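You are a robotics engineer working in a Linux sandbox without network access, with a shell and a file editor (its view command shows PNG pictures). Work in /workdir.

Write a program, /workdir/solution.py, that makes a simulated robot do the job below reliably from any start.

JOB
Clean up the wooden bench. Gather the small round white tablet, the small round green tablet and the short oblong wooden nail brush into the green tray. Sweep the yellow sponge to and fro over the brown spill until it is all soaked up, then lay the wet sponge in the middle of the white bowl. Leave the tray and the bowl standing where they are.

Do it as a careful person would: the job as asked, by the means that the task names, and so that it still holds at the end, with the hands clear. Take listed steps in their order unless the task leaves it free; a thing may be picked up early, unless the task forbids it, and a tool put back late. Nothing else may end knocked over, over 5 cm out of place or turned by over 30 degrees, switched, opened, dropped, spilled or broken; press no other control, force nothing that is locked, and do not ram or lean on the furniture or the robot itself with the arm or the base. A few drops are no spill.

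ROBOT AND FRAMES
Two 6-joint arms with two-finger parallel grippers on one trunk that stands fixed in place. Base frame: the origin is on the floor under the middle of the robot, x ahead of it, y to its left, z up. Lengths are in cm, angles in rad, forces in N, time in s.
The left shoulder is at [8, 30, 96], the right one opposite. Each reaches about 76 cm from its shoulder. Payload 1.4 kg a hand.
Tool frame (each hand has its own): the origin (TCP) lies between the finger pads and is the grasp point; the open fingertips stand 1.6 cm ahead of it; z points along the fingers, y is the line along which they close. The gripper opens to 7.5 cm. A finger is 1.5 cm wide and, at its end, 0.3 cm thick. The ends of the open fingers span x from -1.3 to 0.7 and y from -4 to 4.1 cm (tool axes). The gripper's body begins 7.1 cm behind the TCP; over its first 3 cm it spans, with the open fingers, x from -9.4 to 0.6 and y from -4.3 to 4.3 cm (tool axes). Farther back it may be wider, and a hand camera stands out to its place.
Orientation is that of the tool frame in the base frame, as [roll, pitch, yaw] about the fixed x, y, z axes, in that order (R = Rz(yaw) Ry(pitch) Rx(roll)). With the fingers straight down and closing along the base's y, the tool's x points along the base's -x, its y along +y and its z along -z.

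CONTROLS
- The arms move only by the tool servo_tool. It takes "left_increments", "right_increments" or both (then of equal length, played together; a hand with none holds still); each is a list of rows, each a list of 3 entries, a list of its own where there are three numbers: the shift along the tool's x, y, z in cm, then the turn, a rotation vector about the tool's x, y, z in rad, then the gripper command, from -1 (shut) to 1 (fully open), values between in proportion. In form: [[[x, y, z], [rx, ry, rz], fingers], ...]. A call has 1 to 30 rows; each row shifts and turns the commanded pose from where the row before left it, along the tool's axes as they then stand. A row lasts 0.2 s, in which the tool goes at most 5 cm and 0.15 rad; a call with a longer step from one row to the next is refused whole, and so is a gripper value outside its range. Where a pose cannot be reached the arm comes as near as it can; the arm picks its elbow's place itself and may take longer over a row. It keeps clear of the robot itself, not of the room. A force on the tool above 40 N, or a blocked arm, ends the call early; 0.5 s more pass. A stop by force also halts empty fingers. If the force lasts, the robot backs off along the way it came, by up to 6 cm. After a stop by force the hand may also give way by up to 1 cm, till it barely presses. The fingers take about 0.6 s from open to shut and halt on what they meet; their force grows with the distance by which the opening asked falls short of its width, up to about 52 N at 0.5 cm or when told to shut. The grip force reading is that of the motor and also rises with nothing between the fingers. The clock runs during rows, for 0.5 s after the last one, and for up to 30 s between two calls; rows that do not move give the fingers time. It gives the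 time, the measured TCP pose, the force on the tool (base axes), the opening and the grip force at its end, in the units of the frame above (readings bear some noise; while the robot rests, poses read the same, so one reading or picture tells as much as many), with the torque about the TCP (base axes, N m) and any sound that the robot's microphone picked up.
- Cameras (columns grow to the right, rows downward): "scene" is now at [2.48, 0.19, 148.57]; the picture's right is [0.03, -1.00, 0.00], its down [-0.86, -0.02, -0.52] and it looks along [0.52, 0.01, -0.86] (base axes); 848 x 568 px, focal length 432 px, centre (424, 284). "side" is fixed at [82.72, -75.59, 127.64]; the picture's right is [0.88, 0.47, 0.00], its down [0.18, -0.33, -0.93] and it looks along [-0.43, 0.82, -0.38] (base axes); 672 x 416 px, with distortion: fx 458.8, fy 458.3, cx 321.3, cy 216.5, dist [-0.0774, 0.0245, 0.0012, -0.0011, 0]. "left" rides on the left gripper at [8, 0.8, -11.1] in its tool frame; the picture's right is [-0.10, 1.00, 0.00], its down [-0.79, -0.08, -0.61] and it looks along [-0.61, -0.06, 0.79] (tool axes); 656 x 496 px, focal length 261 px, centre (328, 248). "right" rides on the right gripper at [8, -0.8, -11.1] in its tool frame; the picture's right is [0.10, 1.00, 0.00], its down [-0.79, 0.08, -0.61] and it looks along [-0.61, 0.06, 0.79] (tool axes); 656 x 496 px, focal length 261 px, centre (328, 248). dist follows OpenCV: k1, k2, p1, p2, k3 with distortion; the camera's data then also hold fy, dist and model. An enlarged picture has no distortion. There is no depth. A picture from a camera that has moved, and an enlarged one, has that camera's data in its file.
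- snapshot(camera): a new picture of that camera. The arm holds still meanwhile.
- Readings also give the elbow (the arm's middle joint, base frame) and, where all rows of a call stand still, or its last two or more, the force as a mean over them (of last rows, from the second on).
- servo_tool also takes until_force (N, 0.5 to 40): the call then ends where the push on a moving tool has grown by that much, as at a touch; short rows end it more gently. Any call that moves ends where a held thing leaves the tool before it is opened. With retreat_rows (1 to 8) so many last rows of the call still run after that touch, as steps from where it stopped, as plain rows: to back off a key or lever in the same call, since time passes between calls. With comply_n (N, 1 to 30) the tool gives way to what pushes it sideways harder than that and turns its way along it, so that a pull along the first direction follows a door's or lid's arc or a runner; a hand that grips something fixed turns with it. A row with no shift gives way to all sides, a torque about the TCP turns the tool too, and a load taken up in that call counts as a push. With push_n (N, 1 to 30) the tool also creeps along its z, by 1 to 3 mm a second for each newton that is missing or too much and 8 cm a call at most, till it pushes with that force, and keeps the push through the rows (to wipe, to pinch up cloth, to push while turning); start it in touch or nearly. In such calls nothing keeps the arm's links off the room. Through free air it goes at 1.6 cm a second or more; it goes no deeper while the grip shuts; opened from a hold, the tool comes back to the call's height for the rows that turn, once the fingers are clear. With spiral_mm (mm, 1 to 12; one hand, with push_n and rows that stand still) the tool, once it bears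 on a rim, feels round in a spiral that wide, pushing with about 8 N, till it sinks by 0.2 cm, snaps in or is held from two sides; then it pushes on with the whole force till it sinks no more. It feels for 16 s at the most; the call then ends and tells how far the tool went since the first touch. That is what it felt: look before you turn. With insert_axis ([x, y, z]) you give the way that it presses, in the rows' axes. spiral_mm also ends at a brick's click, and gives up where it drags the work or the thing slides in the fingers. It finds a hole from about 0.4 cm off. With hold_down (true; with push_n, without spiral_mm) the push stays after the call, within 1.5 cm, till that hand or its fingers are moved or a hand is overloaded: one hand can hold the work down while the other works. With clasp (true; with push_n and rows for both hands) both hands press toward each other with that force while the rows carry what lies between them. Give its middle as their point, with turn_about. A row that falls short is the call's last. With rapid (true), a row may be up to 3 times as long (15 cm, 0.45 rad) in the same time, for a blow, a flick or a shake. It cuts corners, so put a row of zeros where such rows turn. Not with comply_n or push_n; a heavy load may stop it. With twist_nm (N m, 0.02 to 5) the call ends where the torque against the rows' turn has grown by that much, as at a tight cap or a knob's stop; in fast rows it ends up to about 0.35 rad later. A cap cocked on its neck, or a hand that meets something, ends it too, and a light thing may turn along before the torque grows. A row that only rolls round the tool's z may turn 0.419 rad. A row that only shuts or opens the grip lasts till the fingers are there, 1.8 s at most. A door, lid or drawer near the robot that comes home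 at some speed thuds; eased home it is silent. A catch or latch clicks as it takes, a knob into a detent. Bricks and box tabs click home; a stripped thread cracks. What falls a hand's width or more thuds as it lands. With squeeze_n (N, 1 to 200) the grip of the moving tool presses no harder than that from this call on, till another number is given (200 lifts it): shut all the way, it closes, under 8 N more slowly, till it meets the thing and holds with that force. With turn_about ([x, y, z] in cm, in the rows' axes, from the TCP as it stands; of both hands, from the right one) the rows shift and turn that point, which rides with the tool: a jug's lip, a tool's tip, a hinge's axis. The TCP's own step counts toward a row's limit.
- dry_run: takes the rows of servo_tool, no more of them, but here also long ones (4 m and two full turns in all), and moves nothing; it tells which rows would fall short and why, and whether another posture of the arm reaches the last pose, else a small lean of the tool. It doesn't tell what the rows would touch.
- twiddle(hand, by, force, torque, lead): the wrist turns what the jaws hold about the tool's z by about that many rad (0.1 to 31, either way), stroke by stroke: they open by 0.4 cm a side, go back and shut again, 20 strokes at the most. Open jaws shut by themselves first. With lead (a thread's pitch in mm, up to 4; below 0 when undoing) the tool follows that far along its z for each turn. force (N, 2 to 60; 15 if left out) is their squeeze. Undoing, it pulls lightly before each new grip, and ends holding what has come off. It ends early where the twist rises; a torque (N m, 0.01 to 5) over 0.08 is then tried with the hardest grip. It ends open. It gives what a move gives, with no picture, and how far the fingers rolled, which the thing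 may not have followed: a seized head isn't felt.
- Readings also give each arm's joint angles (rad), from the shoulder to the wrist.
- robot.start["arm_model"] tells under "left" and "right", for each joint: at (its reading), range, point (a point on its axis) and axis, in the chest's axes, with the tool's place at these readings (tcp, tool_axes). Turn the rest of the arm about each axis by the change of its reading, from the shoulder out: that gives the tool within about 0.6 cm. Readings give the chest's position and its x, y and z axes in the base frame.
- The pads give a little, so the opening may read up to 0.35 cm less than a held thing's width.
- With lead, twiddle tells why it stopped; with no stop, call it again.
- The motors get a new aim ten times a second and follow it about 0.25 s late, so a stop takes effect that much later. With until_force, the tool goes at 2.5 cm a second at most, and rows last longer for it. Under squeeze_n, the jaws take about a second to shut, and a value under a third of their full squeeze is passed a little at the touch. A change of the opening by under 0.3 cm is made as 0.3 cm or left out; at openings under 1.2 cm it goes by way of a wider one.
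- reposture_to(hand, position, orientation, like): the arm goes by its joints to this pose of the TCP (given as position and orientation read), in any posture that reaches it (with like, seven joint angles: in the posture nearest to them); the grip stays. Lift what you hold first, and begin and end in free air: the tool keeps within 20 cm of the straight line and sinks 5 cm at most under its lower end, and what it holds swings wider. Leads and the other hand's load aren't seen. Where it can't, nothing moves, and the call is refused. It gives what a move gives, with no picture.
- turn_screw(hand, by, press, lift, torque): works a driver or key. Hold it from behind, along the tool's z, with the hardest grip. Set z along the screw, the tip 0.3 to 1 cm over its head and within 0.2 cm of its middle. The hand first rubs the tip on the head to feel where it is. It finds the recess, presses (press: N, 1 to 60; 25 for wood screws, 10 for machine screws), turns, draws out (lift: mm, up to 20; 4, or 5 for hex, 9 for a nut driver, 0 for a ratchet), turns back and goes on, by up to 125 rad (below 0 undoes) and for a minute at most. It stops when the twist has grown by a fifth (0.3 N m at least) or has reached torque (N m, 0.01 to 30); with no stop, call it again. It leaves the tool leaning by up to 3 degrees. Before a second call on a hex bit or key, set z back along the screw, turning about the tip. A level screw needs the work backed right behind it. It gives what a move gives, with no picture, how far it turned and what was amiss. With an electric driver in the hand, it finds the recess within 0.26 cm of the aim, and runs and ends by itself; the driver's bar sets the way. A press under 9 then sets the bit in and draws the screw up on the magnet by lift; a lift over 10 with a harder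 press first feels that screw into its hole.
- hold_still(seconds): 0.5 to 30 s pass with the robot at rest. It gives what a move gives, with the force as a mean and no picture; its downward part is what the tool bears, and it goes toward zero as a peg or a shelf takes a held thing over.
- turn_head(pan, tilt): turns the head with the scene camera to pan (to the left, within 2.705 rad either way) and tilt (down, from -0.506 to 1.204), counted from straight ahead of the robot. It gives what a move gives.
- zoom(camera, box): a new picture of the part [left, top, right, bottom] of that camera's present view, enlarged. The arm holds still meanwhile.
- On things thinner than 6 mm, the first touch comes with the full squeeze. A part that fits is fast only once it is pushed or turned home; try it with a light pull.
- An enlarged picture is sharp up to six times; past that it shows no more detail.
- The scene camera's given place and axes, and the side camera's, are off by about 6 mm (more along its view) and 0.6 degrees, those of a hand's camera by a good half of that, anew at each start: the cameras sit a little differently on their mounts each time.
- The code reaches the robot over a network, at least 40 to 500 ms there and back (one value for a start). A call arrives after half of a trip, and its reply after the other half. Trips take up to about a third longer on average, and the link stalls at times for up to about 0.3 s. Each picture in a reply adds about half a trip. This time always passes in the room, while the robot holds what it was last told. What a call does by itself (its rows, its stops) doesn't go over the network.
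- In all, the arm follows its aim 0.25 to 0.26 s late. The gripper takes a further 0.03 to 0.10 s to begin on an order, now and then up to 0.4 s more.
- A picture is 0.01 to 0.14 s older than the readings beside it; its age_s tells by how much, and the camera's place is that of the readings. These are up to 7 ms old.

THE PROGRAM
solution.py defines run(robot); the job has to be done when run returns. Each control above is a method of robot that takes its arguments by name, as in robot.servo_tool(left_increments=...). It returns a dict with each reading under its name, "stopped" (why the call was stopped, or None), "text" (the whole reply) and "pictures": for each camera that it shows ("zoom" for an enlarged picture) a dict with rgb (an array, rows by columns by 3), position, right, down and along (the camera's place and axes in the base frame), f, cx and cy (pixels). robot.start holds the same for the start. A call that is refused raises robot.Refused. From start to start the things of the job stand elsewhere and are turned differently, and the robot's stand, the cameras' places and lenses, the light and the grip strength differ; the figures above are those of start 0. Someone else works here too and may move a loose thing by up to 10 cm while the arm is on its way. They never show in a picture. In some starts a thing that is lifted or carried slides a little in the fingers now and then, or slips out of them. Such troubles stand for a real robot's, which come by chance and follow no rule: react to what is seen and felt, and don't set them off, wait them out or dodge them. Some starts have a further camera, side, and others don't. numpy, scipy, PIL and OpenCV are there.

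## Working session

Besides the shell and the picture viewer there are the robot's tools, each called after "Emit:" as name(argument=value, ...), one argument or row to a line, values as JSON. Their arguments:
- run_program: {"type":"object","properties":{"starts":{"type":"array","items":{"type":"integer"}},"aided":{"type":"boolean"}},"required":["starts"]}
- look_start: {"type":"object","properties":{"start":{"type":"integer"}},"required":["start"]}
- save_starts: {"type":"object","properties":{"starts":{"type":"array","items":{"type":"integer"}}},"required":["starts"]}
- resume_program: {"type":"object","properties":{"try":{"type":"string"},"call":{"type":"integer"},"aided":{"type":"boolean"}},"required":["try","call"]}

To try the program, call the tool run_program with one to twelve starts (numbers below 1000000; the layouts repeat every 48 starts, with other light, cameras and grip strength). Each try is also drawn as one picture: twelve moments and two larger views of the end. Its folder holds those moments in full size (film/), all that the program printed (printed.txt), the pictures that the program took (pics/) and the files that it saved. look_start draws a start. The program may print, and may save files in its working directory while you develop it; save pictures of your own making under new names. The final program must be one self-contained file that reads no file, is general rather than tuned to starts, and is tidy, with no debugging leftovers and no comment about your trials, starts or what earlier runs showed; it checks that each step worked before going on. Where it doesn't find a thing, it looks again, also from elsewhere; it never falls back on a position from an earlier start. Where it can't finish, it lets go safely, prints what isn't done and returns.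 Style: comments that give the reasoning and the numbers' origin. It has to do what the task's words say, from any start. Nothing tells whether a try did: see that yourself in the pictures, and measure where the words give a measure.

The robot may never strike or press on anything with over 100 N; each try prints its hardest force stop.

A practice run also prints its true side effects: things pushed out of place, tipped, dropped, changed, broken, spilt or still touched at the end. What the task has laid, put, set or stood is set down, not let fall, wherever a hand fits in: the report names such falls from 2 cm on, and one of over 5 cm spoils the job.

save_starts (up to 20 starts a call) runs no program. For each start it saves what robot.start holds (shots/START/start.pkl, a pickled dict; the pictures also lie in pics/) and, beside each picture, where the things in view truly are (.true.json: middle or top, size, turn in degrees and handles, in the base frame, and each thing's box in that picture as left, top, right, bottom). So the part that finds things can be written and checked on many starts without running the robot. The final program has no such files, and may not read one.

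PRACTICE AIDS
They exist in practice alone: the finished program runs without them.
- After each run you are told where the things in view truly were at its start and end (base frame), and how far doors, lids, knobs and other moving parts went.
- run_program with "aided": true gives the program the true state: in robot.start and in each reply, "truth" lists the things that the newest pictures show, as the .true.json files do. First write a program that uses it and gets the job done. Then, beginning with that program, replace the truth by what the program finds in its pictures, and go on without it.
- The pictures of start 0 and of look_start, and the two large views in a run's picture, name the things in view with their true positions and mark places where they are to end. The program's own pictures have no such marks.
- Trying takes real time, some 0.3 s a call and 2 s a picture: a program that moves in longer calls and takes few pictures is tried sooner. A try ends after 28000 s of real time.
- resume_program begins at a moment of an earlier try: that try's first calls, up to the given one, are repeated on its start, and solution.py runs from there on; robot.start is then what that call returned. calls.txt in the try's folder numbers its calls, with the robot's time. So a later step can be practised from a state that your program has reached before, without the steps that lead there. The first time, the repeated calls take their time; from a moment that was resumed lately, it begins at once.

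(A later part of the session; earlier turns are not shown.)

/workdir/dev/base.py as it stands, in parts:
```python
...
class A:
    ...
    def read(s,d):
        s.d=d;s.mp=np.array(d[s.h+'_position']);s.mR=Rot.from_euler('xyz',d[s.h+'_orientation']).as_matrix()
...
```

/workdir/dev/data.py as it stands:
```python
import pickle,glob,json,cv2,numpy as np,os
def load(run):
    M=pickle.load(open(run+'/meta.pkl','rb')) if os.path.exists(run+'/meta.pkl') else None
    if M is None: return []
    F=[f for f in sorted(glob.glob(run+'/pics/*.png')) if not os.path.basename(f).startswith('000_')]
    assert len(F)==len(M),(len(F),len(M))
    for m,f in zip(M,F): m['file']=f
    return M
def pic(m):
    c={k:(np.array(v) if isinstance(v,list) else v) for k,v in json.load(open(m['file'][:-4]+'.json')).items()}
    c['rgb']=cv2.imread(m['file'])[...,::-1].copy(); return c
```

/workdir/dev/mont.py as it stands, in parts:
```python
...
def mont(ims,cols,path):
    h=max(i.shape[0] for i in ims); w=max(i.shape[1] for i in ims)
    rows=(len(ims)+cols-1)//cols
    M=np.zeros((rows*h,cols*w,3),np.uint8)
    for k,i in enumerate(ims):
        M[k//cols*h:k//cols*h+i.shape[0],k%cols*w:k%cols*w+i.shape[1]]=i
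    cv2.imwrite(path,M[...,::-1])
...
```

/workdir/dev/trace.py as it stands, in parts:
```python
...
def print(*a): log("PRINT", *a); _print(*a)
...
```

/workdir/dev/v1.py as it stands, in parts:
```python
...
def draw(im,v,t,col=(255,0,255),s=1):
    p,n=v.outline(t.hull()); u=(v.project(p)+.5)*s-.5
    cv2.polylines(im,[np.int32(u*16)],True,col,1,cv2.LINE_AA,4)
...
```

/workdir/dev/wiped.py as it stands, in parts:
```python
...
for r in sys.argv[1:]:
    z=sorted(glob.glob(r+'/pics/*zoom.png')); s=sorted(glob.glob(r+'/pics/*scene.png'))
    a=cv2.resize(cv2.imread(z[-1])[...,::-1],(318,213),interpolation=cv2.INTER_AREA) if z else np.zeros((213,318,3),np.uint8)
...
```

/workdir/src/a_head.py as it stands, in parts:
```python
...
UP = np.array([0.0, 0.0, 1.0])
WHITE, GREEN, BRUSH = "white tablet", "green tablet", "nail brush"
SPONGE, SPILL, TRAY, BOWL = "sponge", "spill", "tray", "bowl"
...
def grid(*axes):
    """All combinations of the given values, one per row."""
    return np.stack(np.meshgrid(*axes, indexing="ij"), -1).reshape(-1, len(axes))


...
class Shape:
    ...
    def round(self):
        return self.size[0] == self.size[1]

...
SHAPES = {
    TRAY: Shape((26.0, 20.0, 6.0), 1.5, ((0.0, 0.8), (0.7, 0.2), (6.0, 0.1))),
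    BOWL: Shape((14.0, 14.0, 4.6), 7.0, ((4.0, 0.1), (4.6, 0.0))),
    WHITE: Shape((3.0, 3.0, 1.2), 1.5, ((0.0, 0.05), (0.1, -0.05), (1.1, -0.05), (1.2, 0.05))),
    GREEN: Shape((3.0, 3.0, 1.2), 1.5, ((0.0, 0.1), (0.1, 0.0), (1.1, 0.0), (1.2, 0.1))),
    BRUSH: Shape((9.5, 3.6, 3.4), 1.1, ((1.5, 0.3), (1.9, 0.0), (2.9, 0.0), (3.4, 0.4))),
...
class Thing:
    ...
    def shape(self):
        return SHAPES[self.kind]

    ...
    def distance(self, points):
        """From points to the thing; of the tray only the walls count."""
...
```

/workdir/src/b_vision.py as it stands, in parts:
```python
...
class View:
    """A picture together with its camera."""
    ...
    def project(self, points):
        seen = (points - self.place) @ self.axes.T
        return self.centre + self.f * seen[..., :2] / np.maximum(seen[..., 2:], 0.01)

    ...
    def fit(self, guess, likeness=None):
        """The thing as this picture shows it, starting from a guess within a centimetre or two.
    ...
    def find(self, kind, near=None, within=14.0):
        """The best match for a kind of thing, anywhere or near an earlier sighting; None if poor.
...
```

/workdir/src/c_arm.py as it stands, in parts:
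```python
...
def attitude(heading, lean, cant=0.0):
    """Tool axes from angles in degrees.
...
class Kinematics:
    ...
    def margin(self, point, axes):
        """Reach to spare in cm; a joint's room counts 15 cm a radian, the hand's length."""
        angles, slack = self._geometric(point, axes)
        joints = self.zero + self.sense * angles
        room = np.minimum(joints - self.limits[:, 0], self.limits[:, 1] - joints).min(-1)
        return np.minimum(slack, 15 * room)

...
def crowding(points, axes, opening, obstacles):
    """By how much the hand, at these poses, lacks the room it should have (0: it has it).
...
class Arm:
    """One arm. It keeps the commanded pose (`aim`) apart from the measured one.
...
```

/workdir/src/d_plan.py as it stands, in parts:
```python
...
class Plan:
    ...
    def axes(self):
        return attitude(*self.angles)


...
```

```bash
cd /workdir && ls runs/007_start2/pics/*left.png | head -20; grep -n -A8 "gather green" runs/007_start2/log.txt | head -24 | cut -c1-200; python - <<'E'
import sys,glob; sys.path.insert(0,'dev')
import cv2; from mont import mont
F=sorted(glob.glob('runs/007_start2/pics/*left.png'))
mont([cv2.imread(f)[:330,:,::-1] for f in F[4:8]],2,'dev/a.png')
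E
```

```text
runs/007_start2/pics/000_left.png
runs/007_start2/pics/010_left.png
runs/007_start2/pics/012_left.png
runs/007_start2/pics/022_left.png
runs/007_start2/pics/047_left.png
runs/007_start2/pics/054_left.png
runs/007_start2/pics/062_left.png
runs/007_start2/pics/065_left.png
runs/007_start2/pics/073_left.png
runs/007_start2/pics/076_left.png
runs/007_start2/pics/084_left.png
runs/007_start2/pics/088_left.png
runs/007_start2/pics/097_left.png
runs/007_start2/pics/103_left.png
runs/007_start2/pics/111_left.png
runs/007_start2/pics/115_left.png
runs/007_start2/pics/119_left.png
runs/007_start2/pics/137_left.png
runs/007_start2/pics/140_left.png
45:gather green tablet
46-pick left green[60.44 -3.37 86.  ] yaw -0 m 0.90 plan[60.44 -3.37 86.8 ] [-10.   42.5   0. ] cost 2.52 crowd 0.00
47-    set_grip 5.40 -> None at [18.04 51.99 96.99] lag [ 0.04 -0.01 -0.01] ang [60. -1.  0.] w 4.29 t 56
48-    travel [60.44 -3.37 95.  ] axes[-10.  42.  -0.] 95.00 -> None at [60.39 -3.09 95.46] lag [-0.05  0.28  0.46] ang [-8. 47. -3.] w 5.40 t 64
49-  find green tablet hand -> green[60.6  -5.57 87.93] yaw 0 m 0.89
50-    settle [60.6  -5.57 91.33] axes[-10.  42.  -0.] -> None at [60.65 -5.62 91.71] lag [ 0.12  0.19 -0.34] ang [-7. 48. -4.] w 5.40 t 70
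51-  find green tablet hand -> green[66.94 -6.38 86.01] yaw -3 m 0.70
52-PRINT Starting over, as the green tablet is not where it was.
53-let_go
--
66:gather green tablet
67-pick left green[60.44 -3.37 86.  ] yaw -0 m 0.90 plan[60.44 -3.37 86.8 ] [-5.  42.5 -2.5] cost 3.01 crowd 0.00
68-    set_grip 5.40 -> None at [18.21 52.2  97.  ] lag [ 0.21  0.2  -0.  ] ang [60.  0.  0.] w 5.40 t 78
69-    travel [60.44 -3.37 95.  ] axes[-5. 42. -3.] 95.00 -> None at [60.49 -3.24 95.69] lag [0.06 0.13 0.69] ang [-2. 47. -7.] w 5.40 t 86
70-  find green tablet hand -> green[60.78 -5.55 87.94] yaw -9 m 0.89
71-    settle [60.78 -5.55 91.34] axes[-5. 42. -3.] -> None at [60.79 -5.64 90.96] lag [0.11 0.21 0.15] ang [-2. 47. -7.] w 5.40 t 89
72-  find green tablet hand -> None
73-PRINT Starting over, as the green tablet is not where it was.
74-let_go
--
87:gather green tablet
88-pick left green[60.45 -3.37 86.  ] yaw -0 m 0.90 plan[60.45 -3.37 86.8 ] [-10.   42.5   0. ] cost 3.38 crowd 0.00
89-    set_grip 5.40 -> None at [18.19 52.11 96.93] lag [ 0.19  0.11 -0.07] ang [60. -0.  0.] w 5.40 t 96
90-    travel [60.45 -3.37 95.  ] axes[-10.  42.  -0.] 95.00 -> None at [60.41 -3.23 95.63] lag [-0.04  0.15  0.63] ang [-8. 47. -3.] w 5.40 t 105
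```

View /workdir/dev/a.png

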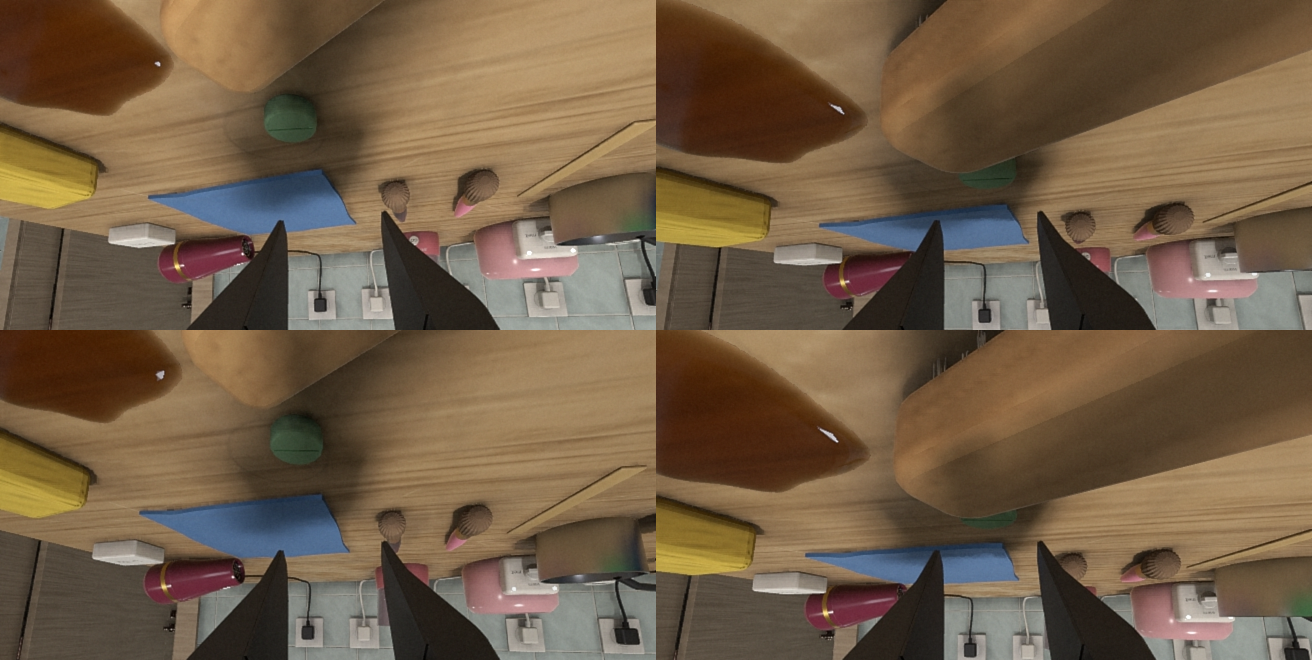

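```bash
cd /workdir && cat > dev/p2.py <<'E'
import sys,time,pickle,json; sys.path.insert(0,'dev')
for f in ('a_head','b_vision','c_arm','d_plan'): exec(open(f'src/{f}.py').read())
np.set_printoptions(precision=1,suppress=True,linewidth=200)
class R: pass
def scene(n):
    d=pickle.load(open(f'shots/{n}/start.pkl','rb')); r=R(); r.start=d
    T=json.load(open(f'shots/{n}/pics/000_scene.true.json'))['things']
    for c in ('side','left','right'):
        try: T+=json.load(open(f'shots/{n}/pics/000_{c}.true.json'))['things']
        except Exception: pass
    N={'descaling tablet':WHITE,'toilet tablet':GREEN,'nail brush':BRUSH,'cleaning sponge':SPONGE,'peg tray':TRAY,'manicure bowl':BOWL}
    th={}
    for t in T:
        k=N.get(t['name'])
        if k and k not in th and 'centre' in t:
            yaw=t.get('yaw')
            if yaw is None:
                c=np.array(t['corners']); e=max([c[1]-c[0],c[2]-c[1]],key=np.linalg.norm); yaw=np.degrees(np.arctan2(e[1],e[0]))
            th[k]=Thing(k,np.r_[t['centre'][:2],86.],0 if SHAPES[k].round else yaw)
    return r,th,T
S=[0]+list(range(2,20))
if __name__=='__main__':
    for n in S:
        r,th,T=scene(n); print(n,' | '.join('%s %s %.0f'%(k[:5],t.foot[:2],t.yaw) for k,t in sorted(th.items())))
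E
python dev/p2.py
```

```text
0 bowl [ 50.4 -34.7] 0 | green [62.8 -2.6] 0 | nail  [46.5 15.6] 4 | spong [ 57. -20.] -170 | tray [51.2 34.5] 74 | white [ 43.9 -10.4] 0
2 bowl [ 54.7 -39.4] 0 | green [60.1 -4.6] 0 | nail  [51.6 -1.1] 113 | spong [ 57. -25.] -170 | tray [52.7 32.8] 99 | white [41.2 -7.8] 0
3 bowl [ 47.4 -35.5] 0 | green [46.  16.6] 0 | nail  [55.1  8.9] -143 | spong [ 52. -20.] -170 | tray [45.3 34.5] 166 | white [42.2 -2.8] 0
4 bowl [ 54.2 -32. ] 0 | green [56.6 14.3] 0 | nail  [45. 20.] 95 | spong [ 57. -15.] -170 | tray [49.5 44. ] 75 | white [43.3  1.5] 0
5 bowl [ 61.6 -35.4] 0 | green [61.9  2.4] 0 | nail  [48.6  4.1] -8 | spong [ 57. -20.] -170 | tray [50.9 28.7] -128 | white [ 43.8 -11.8] 0
6 bowl [ 49.4 -35.7] 0 | green [61.9 -1.9] 0 | nail  [47.1  3.2] 20 | spong [ 57. -20.] -170 | tray [51.  22.2] 165 | white [41.9 -5. ] 0
7 bowl [ 50.2 -35.5] 0 | green [38.1  7.1] 0 | nail  [52.4  0.1] -9 | spong [ 52. -20.] -170 | tray [45.8 39.5] 126 | white [37.1 -3.1] 0
8 bowl [ 50.7 -33.7] 0 | green [57.7  2. ] 0 | nail  [45.   2.4] 100 | spong [ 52. -20.] -170 | tray [45.7 32. ] 136 | white [42.  11.2] 0
9 bowl [ 45.6 -35.6] 0 | green [65.1  5.5] 0 | nail  [49.2  4.8] -30 | spong [ 57. -20.] -170 | tray [54.7 26.6] 86 | white [43.7 -6.3] 0
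10 bowl [ 50.3 -34. ] 0 | green [58.6  4.9] 0 | nail  [40.6  9.1] 86 | spong [ 57. -20.] -170 | tray [51.  36.7] -109 | white [42.9 -0.7] 0
11 bowl [ 53.6 -33.2] 0 | green [60.9  0.4] 0 | nail  [45.   8.2] 82 | spong [ 57. -20.] -170 | tray [53.6 28.6] -93 | white [43.7 -4.4] 0
12 bowl [ 44.1 -34. ] 0 | green [59.4 13.1] 0 | nail  [50.9  5.6] 71 | spong [ 52. -20.] -170 | tray [46.1 32.6] 162 | white [37.1  2.8] 0
13 bowl [ 61.4 -38.3] 0 | green [67.9 12. ] 0 | nail  [46.7  3.2] 14 | spong [ 57. -25.] -170 | tray [52.7 25.6] -91 | white [49.9 -3.5] 0
14 bowl [ 56.4 -35.7] 0 | green [55.2  1.3] 0 | nail  [43.1  9.5] 64 | spong [ 57. -20.] -170 | tray [54.3 30.4] -81 | white [41.1 -0.6] 0
15 bowl [ 55.2 -35.7] 0 | green [63.5 -5.4] 0 | nail  [43.9  4.1] 136 | spong [ 57. -20.] -170 | tray [50.2 38.6] -79 | white [46.9 12.1] 0
16 bowl [ 48.9 -30.9] 0 | green [54.9 10. ] 0 | nail  [46.5 12.8] 15 | spong [ 57. -15.] -170 | tray [56.1 36.9] -92 | white [49.2  5.6] 0
17 bowl [ 53.5 -35.7] 0 | green [66.1  5.8] 0 | nail  [47.8 12.7] 8 | spong [ 57. -20.] -170 | tray [50.4 33.6] -77 | white [45.   5.4] 0
18 bowl [ 56. -36.] 0 | green [64.6 -0.4] 0 | nail  [42.8  9.8] -104 | spong [ 57. -20.] -170 | tray [49.3 40.5] 179 | white [43.5 -8.5] 0
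19 bowl [ 49.1 -35.2] 0 | green [53.4  9.8] 0 | nail  [49.4  1.8] -3 | spong [ 57. -20.] -170 | tray [51.7 35.2] 119 | white [45.2 11.4] 0
```

```bash
cd /workdir && cat > dev/p3.py <<'E'
from p2 import *
CAM=np.array([8,0,-12.1])
def los(points,axes,thing,obst):
    cam=points+axes@CAM
    line=cam[:,None]+np.linspace(0,1,14)[:,None]*(thing.foot+thing.shape.size[2]/2*UP-cam)[:,None]
    return np.min([t.distance(line).min(1) for t in obst],0)
for n in S:
    r,th,T=scene(n); arms=[Arm(r,s) for s in ('left','right')]
    for drop in (0,1):
        t=th[GREEN]; obst=[o for k,o in th.items() if k not in (GREEN,WHITE) and not(drop and k==BRUSH)]
        out=[]
        for arm in arms:
            ang=grid(np.arange(-180,180,5),np.arange(-35,53,2.5),np.arange(-15,16,2.5))
            ax=attitude(*ang.T); pts=np.tile(t.foot+.8*UP,(len(ang),1))
            m=np.minimum(arm.model.margin(pts-UP,ax),arm.model.margin(pts+UP,ax)); ok=m>.45
            if not ok.any(): out.append('none'); continue
            ang,ax,pts,m=ang[ok],ax[ok],pts[ok],m[ok]
            cr=crowding(pts,ax,5.4,obst); l=los(pts,ax,t,obst)
            c=(ang[:,1]/30)**2+(ang[:,2]/7)**2+4*cr+.6*np.maximum(1.5-m,0)+1.5*np.clip(2-l,0,2)
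            b=c.argmin(); out.append('%s c%.1f crowd %.1f los %.1f'%(ang[b],c[b],cr[b],l[b]))
        print(n,'nobrush' if drop else '       ',' | '.join(out))
E
python dev/p3.py
```

```text
0         [-30.  45.   0.] c3.0 crowd 0.1 los 9.5 | [25. 40.  0.] c1.9 crowd 0.0 los 9.7
0 nobrush [-30.  45.   0.] c3.0 crowd 0.1 los 13.9 | [25. 40.  0.] c1.9 crowd 0.0 los 9.7
2         [-50.  45.  -5.] c5.5 crowd 0.6 los 2.3 | [25.  32.5  0. ] c1.3 crowd 0.0 los 2.0
2 nobrush [-35.   42.5   0. ] c2.1 crowd 0.0 los 15.3 | [25.  32.5  0. ] c1.3 crowd 0.0 los 13.7
3         [-135.    0.    0.] c0.0 crowd 0.0 los 3.7 | [40.  37.5  0. ] c1.6 crowd 0.0 los 7.2
3 nobrush [-135.    0.    0.] c0.0 crowd 0.0 los 3.7 | [40.  37.5  0. ] c1.6 crowd 0.0 los 7.2
4         [-135.  -10.    0.] c0.1 crowd 0.0 los 9.7 | [45.  47.5 -2.5] c6.5 crowd 0.8 los 7.7
4 nobrush [-135.  -10.    0.] c0.1 crowd 0.0 los 13.4 | [45.  47.5 -2.5] c6.5 crowd 0.8 los 15.0
5         [-25.   37.5  -2.5] c2.4 crowd 0.0 los 1.7 | [30.  42.5  0. ] c2.4 crowd 0.0 los 4.2
5 nobrush [-25.  40.   0.] c1.8 crowd 0.0 los 4.7 | [30.  42.5  0. ] c2.4 crowd 0.0 los 13.4
6         [10.  45.  -7.5] c4.7 crowd 0.2 los 4.0 | [15. 40.  0.] c1.8 crowd 0.0 los 7.0
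6 nobrush [-30.   42.5   0. ] c2.2 crowd 0.0 los 6.8 | [15. 40.  0.] c1.8 crowd 0.0 los 11.6
7         [-150.    0.    0.] c0.0 crowd 0.0 los 10.0 | [-65.   0.   0.] c0.0 crowd 0.0 los 11.1
7 nobrush [-150.    0.    0.] c0.0 crowd 0.0 los 14.2 | [-65.   0.   0.] c0.0 crowd 0.0 los 15.2
8         [-45.   32.5   0. ] c1.2 crowd 0.0 los 5.1 | [30. 35.  0.] c1.5 crowd 0.0 los 2.5
8 nobrush [-45.   32.5   0. ] c1.2 crowd 0.0 los 5.1 | [30. 35.  0.] c1.5 crowd 0.0 los 13.3
9         [-20.   42.5   2.5] c3.3 crowd 0.3 los 3.9 | [30.  52.5  0. ] c12.1 crowd 2.2 los 2.8
9 nobrush [-15.   42.5   0. ] c2.1 crowd 0.0 los 4.6 | [30.  52.5  0. ] c12.1 crowd 2.2 los 7.9
10         [-25.  30.   0.] c1.0 crowd 0.0 los 5.8 | [35. 40.  0.] c1.9 crowd 0.0 los 9.5
10 nobrush [-25.  30.   0.] c1.0 crowd 0.0 los 13.3 | [35. 40.  0.] c1.9 crowd 0.0 los 15.6
11         [-50.   40.    2.5] c2.0 crowd 0.0 los 4.6 | [25. 40.  0.] c1.8 crowd 0.0 los 9.3
11 nobrush [-40.  40.   0.] c1.8 crowd 0.0 los 6.4 | [25. 40.  0.] c1.8 crowd 0.0 los 13.0
12         [-20.  25.   0.] c0.7 crowd 0.0 los 4.1 | [30.  52.5  0. ] c15.1 crowd 2.2 los -1.6
12 nobrush [-135.   -20.     2.5] c0.7 crowd 0.0 los 7.4 | [40.  52.5  0. ] c11.9 crowd 2.2 los 7.8
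13         [-20.   42.5   0. ] c7.6 crowd 0.7 los 0.3 | none
13 nobrush [-20.   42.5   0. ] c7.6 crowd 0.7 los 0.3 | none
14         [ 90.  -22.5  -2.5] c0.8 crowd 0.0 los 12.7 | [30. 30.  0.] c1.0 crowd 0.0 los 9.6
14 nobrush [ 90.  -22.5  -2.5] c0.8 crowd 0.0 los 15.9 | [30. 30.  0.] c1.0 crowd 0.0 los 15.4
15         [-50.   47.5  10. ] c8.8 crowd 0.9 los 5.0 | [10. 40.  0.] c1.8 crowd 0.0 los 8.7
15 nobrush [-15.   47.5 -10. ] c8.8 crowd 0.9 los 11.3 | [10. 40.  0.] c1.8 crowd 0.0 los 10.2
16         [ 0. 20.  0.] c0.4 crowd 0.0 los 2.0 | [65.  42.5  0. ] c2.4 crowd 0.0 los 4.5
16 nobrush [-140.  -10.    0.] c0.1 crowd 0.0 los 11.9 | [40. 40.  0.] c1.9 crowd 0.0 los 13.9
17         [-5. 45.  0.] c3.0 crowd 0.1 los 4.4 | none
17 nobrush [-20.   42.5   0. ] c2.5 crowd 0.0 los 10.0 | none
18         [-25.  45.   0.] c3.3 crowd 0.1 los 7.9 | [25. 45.  0.] c3.1 crowd 0.1 los 11.3
18 nobrush [-25.  45.   0.] c3.3 crowd 0.1 los 16.4 | [25. 45.  0.] c3.1 crowd 0.1 los 11.3
19         [-135.     0.     2.5] c0.1 crowd 0.0 los 6.4 | [20. 40.  0.] c1.8 crowd 0.0 los 3.0
19 nobrush [-140.    -2.5    0. ] c0.0 crowd 0.0 los 9.4 | [40.  37.5  0. ] c1.6 crowd 0.0 los 10.3
```

```bash
cd /workdir && cat runs/007_start13/printed.txt | tail -5; cat > dev/v5.py <<'E'
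from v1 import *
import glob
R=['runs/006_start0','runs/006_start7']+[f'runs/007_start{s}' for s in (2,3,4,5,6,8,9,13)]
ims=[]
for r in R:
    f=sorted(glob.glob(r+'/pics/*scene.png'))[-1]; p=pic(dict(file=f)); v=View(p)
    b=v.find(BOWL); s=v.find(SPONGE); s=v.fit(replace(s,foot=np.r_[s.foot[:2],87.1]))
    print(r,b.foot,round(b.match,2),s.foot-b.foot,round(s.match,2))
    im=cv2.resize(p['rgb'],None,fx=4,fy=4,interpolation=cv2.INTER_CUBIC); draw(im,v,b,s=4); draw(im,v,s,(255,0,0),s=4)
    c=(v.project(b.foot+[0,0,3])*4).astype(int); ims.append(im[c[1]-130:c[1]+130,c[0]-170:c[0]+170])
mont(ims,5,'dev/a.png')
E
python dev/v5.py
```

```text
Starting over, as the bowl is not where it was.
Starting over, as the bowl is not where it was.
Starting over, as the bowl is not where it was.
Not done: the green tablet is not in the tray.
Not done: the sponge is not in the middle of the bowl.
runs/006_start0 [ 51.23 -34.84  86.  ] 0.65 [ 0.4 -0.4  1.1] 0.83
runs/006_start7 [ 49.95 -35.93  86.  ] 0.56 [ 0.43 -0.33  1.1 ] 0.84
runs/007_start2 [ 54.81 -37.5   86.  ] 0.65 [ 1.44 -1.2   1.1 ] 0.62
runs/007_start3 [ 47.34 -34.88  86.  ] 0.6 [ 0.51 -0.65  1.1 ] 0.87
runs/007_start4 [ 54.23 -32.79  86.  ] 0.52 [ 0.62 -0.55  1.1 ] 0.86
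runs/007_start5 [ 61.48 -36.01  86.  ] 0.59 [ 0.57 -0.24  1.1 ] 0.76
runs/007_start6 [ 49.08 -35.53  86.  ] 0.6 [0.34 0.06 1.1 ] 0.8
runs/007_start8 [ 50.73 -33.86  86.  ] 0.62 [ 0.2 -0.1  1.1] 0.81
runs/007_start9 [ 45.8 -35.5  86. ] 0.64 [ 0.2  -0.26  1.1 ] 0.82
runs/007_start13 [ 60.71 -39.53  86.  ] 0.61 [ 1.93 -1.11  1.1 ] 0.63
```

View /workdir/dev/a.png

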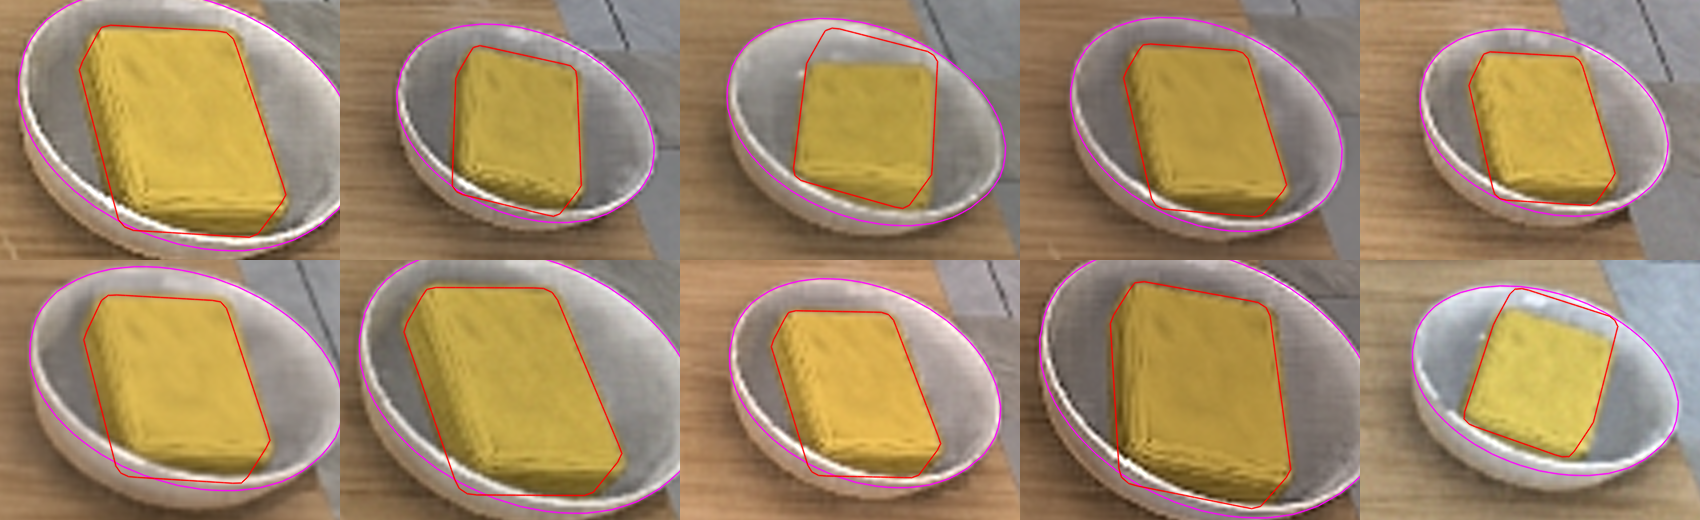

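```bash
cd /workdir && grep -n -A32 "^wipe_and_stow" runs/007_start2/log.txt | head -36 | cut -c1-200; grep -n -A30 "^wipe_and_stow" runs/007_start13/log.txt | head -30 | cut -c1-200;  python - <<'E'
import sys,glob; sys.path.insert(0,'dev')
import cv2; from mont import mont
ims=[]
for r in ('007_start2','007_start13','007_start5'):
    F=sorted(glob.glob(f'runs/{r}/pics/*right.png'))
    z=sorted(glob.glob(f'runs/{r}/pics/*zoom.png'))[0]
    n=int(z.split('/')[-1][:3])
    G=[f for f in F if int(f.split('/')[-1][:3])>n]
    S=[f for f in sorted(glob.glob(f'runs/{r}/pics/*scene.png')) if int(f.split('/')[-1][:3])>n][0]
    print(G[:2],S)
    ims+=[cv2.imread(G[0])[:330,150:500,::-1],cv2.resize(cv2.imread(S)[200:330,520:690,::-1],(431,330),interpolation=cv2.INTER_CUBIC)]
mont(ims,4,'dev/a.png')
E
```

```text
212:wipe_and_stow
213-pick right spong[ 57.45 -23.5   86.  ] yaw 12 m 0.86 plan[ 57.45 -23.5   87.8 ] [11.98 20.    0.  ] cost 0.45 crowd 0.00
214-    set_grip 7.50 -> None at [ 18.11 -52.12  96.94] lag [ 0.11 -0.12 -0.06] ang [-60.  -0.   0.] w 7.50 t 232
215-    travel [ 57.45 -23.5   95.  ] axes[12. 20. -0.] 95.00 -> None at [ 57.46 -23.61  95.39] lag [ 0.01 -0.11  0.38] ang [12. 21. -0.] w 7.50 t 238
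216-  find sponge hand -> spong[ 56.08 -26.33  87.24] yaw 13 m 0.85
217-    settle [ 56.08 -26.33  92.84] axes[13. 20.  0.] -> None at [ 56.23 -26.3   92.5 ] lag [ 0.15 -0.02 -0.35] ang [13. 19. -0.] w 7.50 t 240
218-  find sponge hand -> spong[ 56.34 -25.76  86.4 ] yaw 14 m 0.87
219-    settle [ 56.34 -25.76  92.  ] axes[14. 20.  0.] -> None at [ 56.24 -25.78  91.62] lag [ 0.03 -0.23 -0.39] ang [14. 19.  0.] w 7.50 t 243
220-    settle [ 56.34 -25.76  88.2 ] axes[14. 20.  0.] -> None at [ 56.38 -25.7   88.3 ] lag [ 0.05 -0.05  0.1 ] ang [14. 20.  0.] w 7.50 t 244
221-    set_grip 0 -> None at [ 56.49 -25.57  88.51] lag [0.16 0.08 0.31] ang [14. 20.  0.] w 3.28 t 249
222-wipe array(1494, 3) 0.80
223-    rise 90.30 -> None at [ 56.16 -25.62  90.39] lag [-0.17  0.03 -0.71] ang [14. 19.  0.] w 2.99 t 251
224-    settle [ 54.44 -18.11  90.8 ] axes[10. 20.  0.] -> None at [ 54.49 -18.26  90.15] lag [-0.03 -0.13 -0.65] ang [10. 19.  0.] w 2.99 t 253
225-    touch_down 88.80 axes[10. 20.  0.] -> True at [ 54.48 -18.21  88.55] lag [-0.04 -0.09  0.16] ang [10. 20.  0.] w 3.02 t 257
226-    rise 90.80 -> None at [ 54.11 -17.98  90.73] lag [-0.33  0.14 -0.87] ang [10. 19.  1.] w 2.99 t 280
227-carry plan[ 55.24 -37.62  88.9 ] [-15.    20.     0.09] cost 0.25 crowd 0.00
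228-    rise 96.30 -> None at [ 54.29 -18.15  97.34] lag [-0.15 -0.04  0.18] ang [10. 20.  0.] w 2.99 t 281
229-    travel [ 55.24 -37.62  96.8 ] axes[-15.  20.   0.] 94.50 -> None at [ 55.2  -37.58  96.61] lag [-0.04  0.04 -0.19] ang [-15.  20.  -0.] w 2.99 t 283
230-leftovers -> [] 
231-  find bowl hand -> bowl[ 54.26 -39.85  85.94] yaw 1 m 0.73
232-    settle [ 53.44 -40.02  96.61] axes[-15.  20.   0.] -> None at [ 53.56 -40.08  96.04] lag [ 0.1  -0.04 -0.57] ang [-15.  19.  -0.] w 2.99 t 285
233-  find bowl hand -> bowl[ 54.16 -39.65  85.36] yaw -3 m 0.72
234-set_down [ 53.3  -39.78  90.04] axes[-15.  20.   0.]
235-    settle [ 53.3  -39.78  96.04] axes[-15.  20.   0.] -> None at [ 53.21 -39.9   95.43] lag [-0.04 -0.14 -0.6 ] ang [-15.  19.  -0.] w 2.99 t 287
236-    settle [ 53.3  -39.78  92.24] axes[-15.  20.   0.] -> None at [ 53.33 -39.88  91.79] lag [ 0.   -0.17 -0.45] ang [-15.  19.  -0.] w 2.99 t 288
237-    touch_down 90.74 axes[-15.  20.   0.] -> True at [ 53.53 -39.69  89.03] lag [0.21 0.02 0.25] ang [-15.  21.   0.] w 3.00 t 295
238-    set_grip 7.30 -> None at [ 53.52 -39.74  89.03] lag [ 0.2  -0.03  0.25] ang [-15.  21.   0.] w 7.25 t 297
239-    rise 95.00 -> None at [ 53.2  -39.67  95.55] lag [-0.12  0.04 -0.25] ang [-15.  20.   0.] w 7.25 t 298
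240-    rise 95.00 -> None at [ 53.2  -39.67  95.55] lag [-0.12  0.04 -0.25] ang [-15.  20.   0.] w 7.25 t 298
241-    travel [ 18. -52.  97.] axes[-60.  -0.   0.] 95.00 -> None at [ 18.16 -52.35  96.87] lag [ 0.16 -0.35 -0.13] ang [-60.   0.  -0.] w 7.25 t 302
242-survey -> None 
243-   tray[52.75 33.5  86.  ] yaw 100 m 0.88
244-   bowl[ 55.15 -37.55  86.  ] yaw -1 m 0.66
--
251:wipe_and_stow
252-pick right spong[ 56.72 -38.25  87.1 ] yaw 163 m 0.64 plan[ 56.72 -38.25  88.9 ] [342.88  20.     0.  ] cost 11.95 crowd 2.88
193:wipe_and_stow
194-pick right spong[ 56.35 -25.99  86.  ] yaw 12 m 0.86 plan[ 56.35 -25.99  87.8 ] [11.5 17.5  0. ] cost 0.34 crowd 0.00
195-    set_grip 7.50 -> None at [ 18.03 -52.21  96.83] lag [ 0.03 -0.21 -0.17] ang [-60.  -1.  -0.] w 7.49 t 180
196-    travel [ 56.35 -25.99  95.  ] axes[12. 17.  0.] 95.00 -> None at [ 56.32 -26.16  95.45] lag [-0.03 -0.16  0.45] ang [11. 18. -0.] w 7.49 t 187
197-  find sponge hand -> spong[ 56.37 -25.37  86.73] yaw 12 m 0.86
198-    settle [ 56.37 -25.37  92.33] axes[12. 18. -0.] -> None at [ 56.15 -25.39  90.94] lag [-0.18 -0.18 -0.88] ang [12. 16.  0.] w 7.49 t 193
199-  find sponge hand -> spong[ 56.47 -25.11  86.56] yaw 12 m 0.86
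200-    settle [ 56.47 -25.11  92.16] axes[12. 17.  0.] -> None at [ 56.59 -25.25  92.06] lag [ 0.03 -0.23 -0.1 ] ang [12. 18. -0.] w 7.49 t 194
201-    settle [ 56.47 -25.11  88.36] axes[12. 17.  0.] -> None at [ 56.48 -25.08  88.39] lag [-0.06 -0.19 -0.64] ang [12. 17.  0.] w 7.49 t 197
202-    set_grip 0 -> None at [ 56.61 -25.04  89.14] lag [ 0.07 -0.14  0.1 ] ang [12. 17.  0.] w 3.27 t 202
203-wipe array(1547, 3) 0.80
204-    rise 90.39 -> None at [ 56.54 -25.02  91.34] lag [-0.   -0.12  0.15] ang [12. 18. -0.] w 3.27 t 203
205-    settle [ 53.37 -20.34  90.8 ] axes[ 9. 17.  0.] -> None at [ 53.27 -20.41  90.18] lag [-0.09 -0.13 -0.62] ang [ 9. 16.  1.] w 3.27 t 205
206-    touch_down 88.80 axes[ 9. 17.  0.] -> True at [ 53.32 -20.36  88.55] lag [-0.05 -0.08  0.29] ang [ 9. 17.  0.] w 3.31 t 209
207-    rise 90.80 -> None at [ 53.2  -20.06  91.36] lag [-0.16  0.28 -0.24] ang [ 9. 17.  1.] w 3.27 t 232
208-carry plan[ 60.62 -39.29  89.57] [-15.    25.     0.09] cost 1.56 crowd 0.00
209-    rise 96.30 -> None at [ 53.26 -20.13  97.26] lag [-0.11  0.21  0.16] ang [ 9. 17.  1.] w 3.27 t 234
210-    travel [ 60.62 -39.29  96.8 ] axes[-15.  25.   0.] 94.50 -> None at [ 60.34 -39.16  96.9 ] lag [-0.28  0.14  0.1 ] ang [-15.  30.   1.] w 3.27 t 236
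211-leftovers -> [] 
212-  find bowl hand -> bowl[ 61.3  -38.45  85.67] yaw 1 m 0.68
213-set_down [ 61.06 -38.08  89.33] axes[-15.  25.   0.]
214-    settle [ 61.06 -38.08  96.9 ] axes[-15.  25.   0.] -> None at [ 61.06 -38.35  97.09] lag [-0.14 -0.21  0.19] ang [-15.  30.   1.] w 3.27 t 238
215-    settle [ 61.06 -38.08  91.53] axes[-15.  25.   0.] -> None at [ 61.07 -38.18  92.05] lag [-0.07 -0.2   0.51] ang [-15.  26.   0.] w 3.27 t 240
216-    touch_down 90.03 axes[-15.  25.   0.] -> True at [ 61.2  -38.15  89.2 ] lag [ 0.07 -0.17  0.81] ang [-15.  26.   0.] w 3.31 t 244
217-    set_grip 7.30 -> None at [ 61.17 -38.12  89.18] lag [ 0.04 -0.14  0.79] ang [-15.  26.   0.] w 7.30 t 246
218-    rise 95.00 -> None at [ 61.01 -38.04  94.81] lag [-0.12 -0.06 -0.99] ang [-15.  28.   1.] w 7.30 t 248
219-    rise 95.00 -> None at [ 61.01 -38.04  94.81] lag [-0.12 -0.06 -0.99] ang [-15.  28.   1.] w 7.30 t 248
220-    travel [ 18. -52.  97.] axes[-60.  -0.   0.] 95.00 -> None at [ 18.24 -52.28  96.85] lag [ 0.24 -0.28 -0.15] ang [-60.   0.  -0.] w 7.30 t 252
221-survey -> None 
222-   tray[52.48 25.16 86.  ] yaw 89 m 0.87
['runs/007_start2/pics/184_right.png', 'runs/007_start2/pics/186_right.png'] runs/007_start2/pics/200_scene.png
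['runs/007_start13/pics/148_right.png', 'runs/007_start13/pics/163_right.png'] runs/007_start13/pics/160_scene.png
['runs/007_start5/pics/135_right.png'] runs/007_start5/pics/148_scene.png
```

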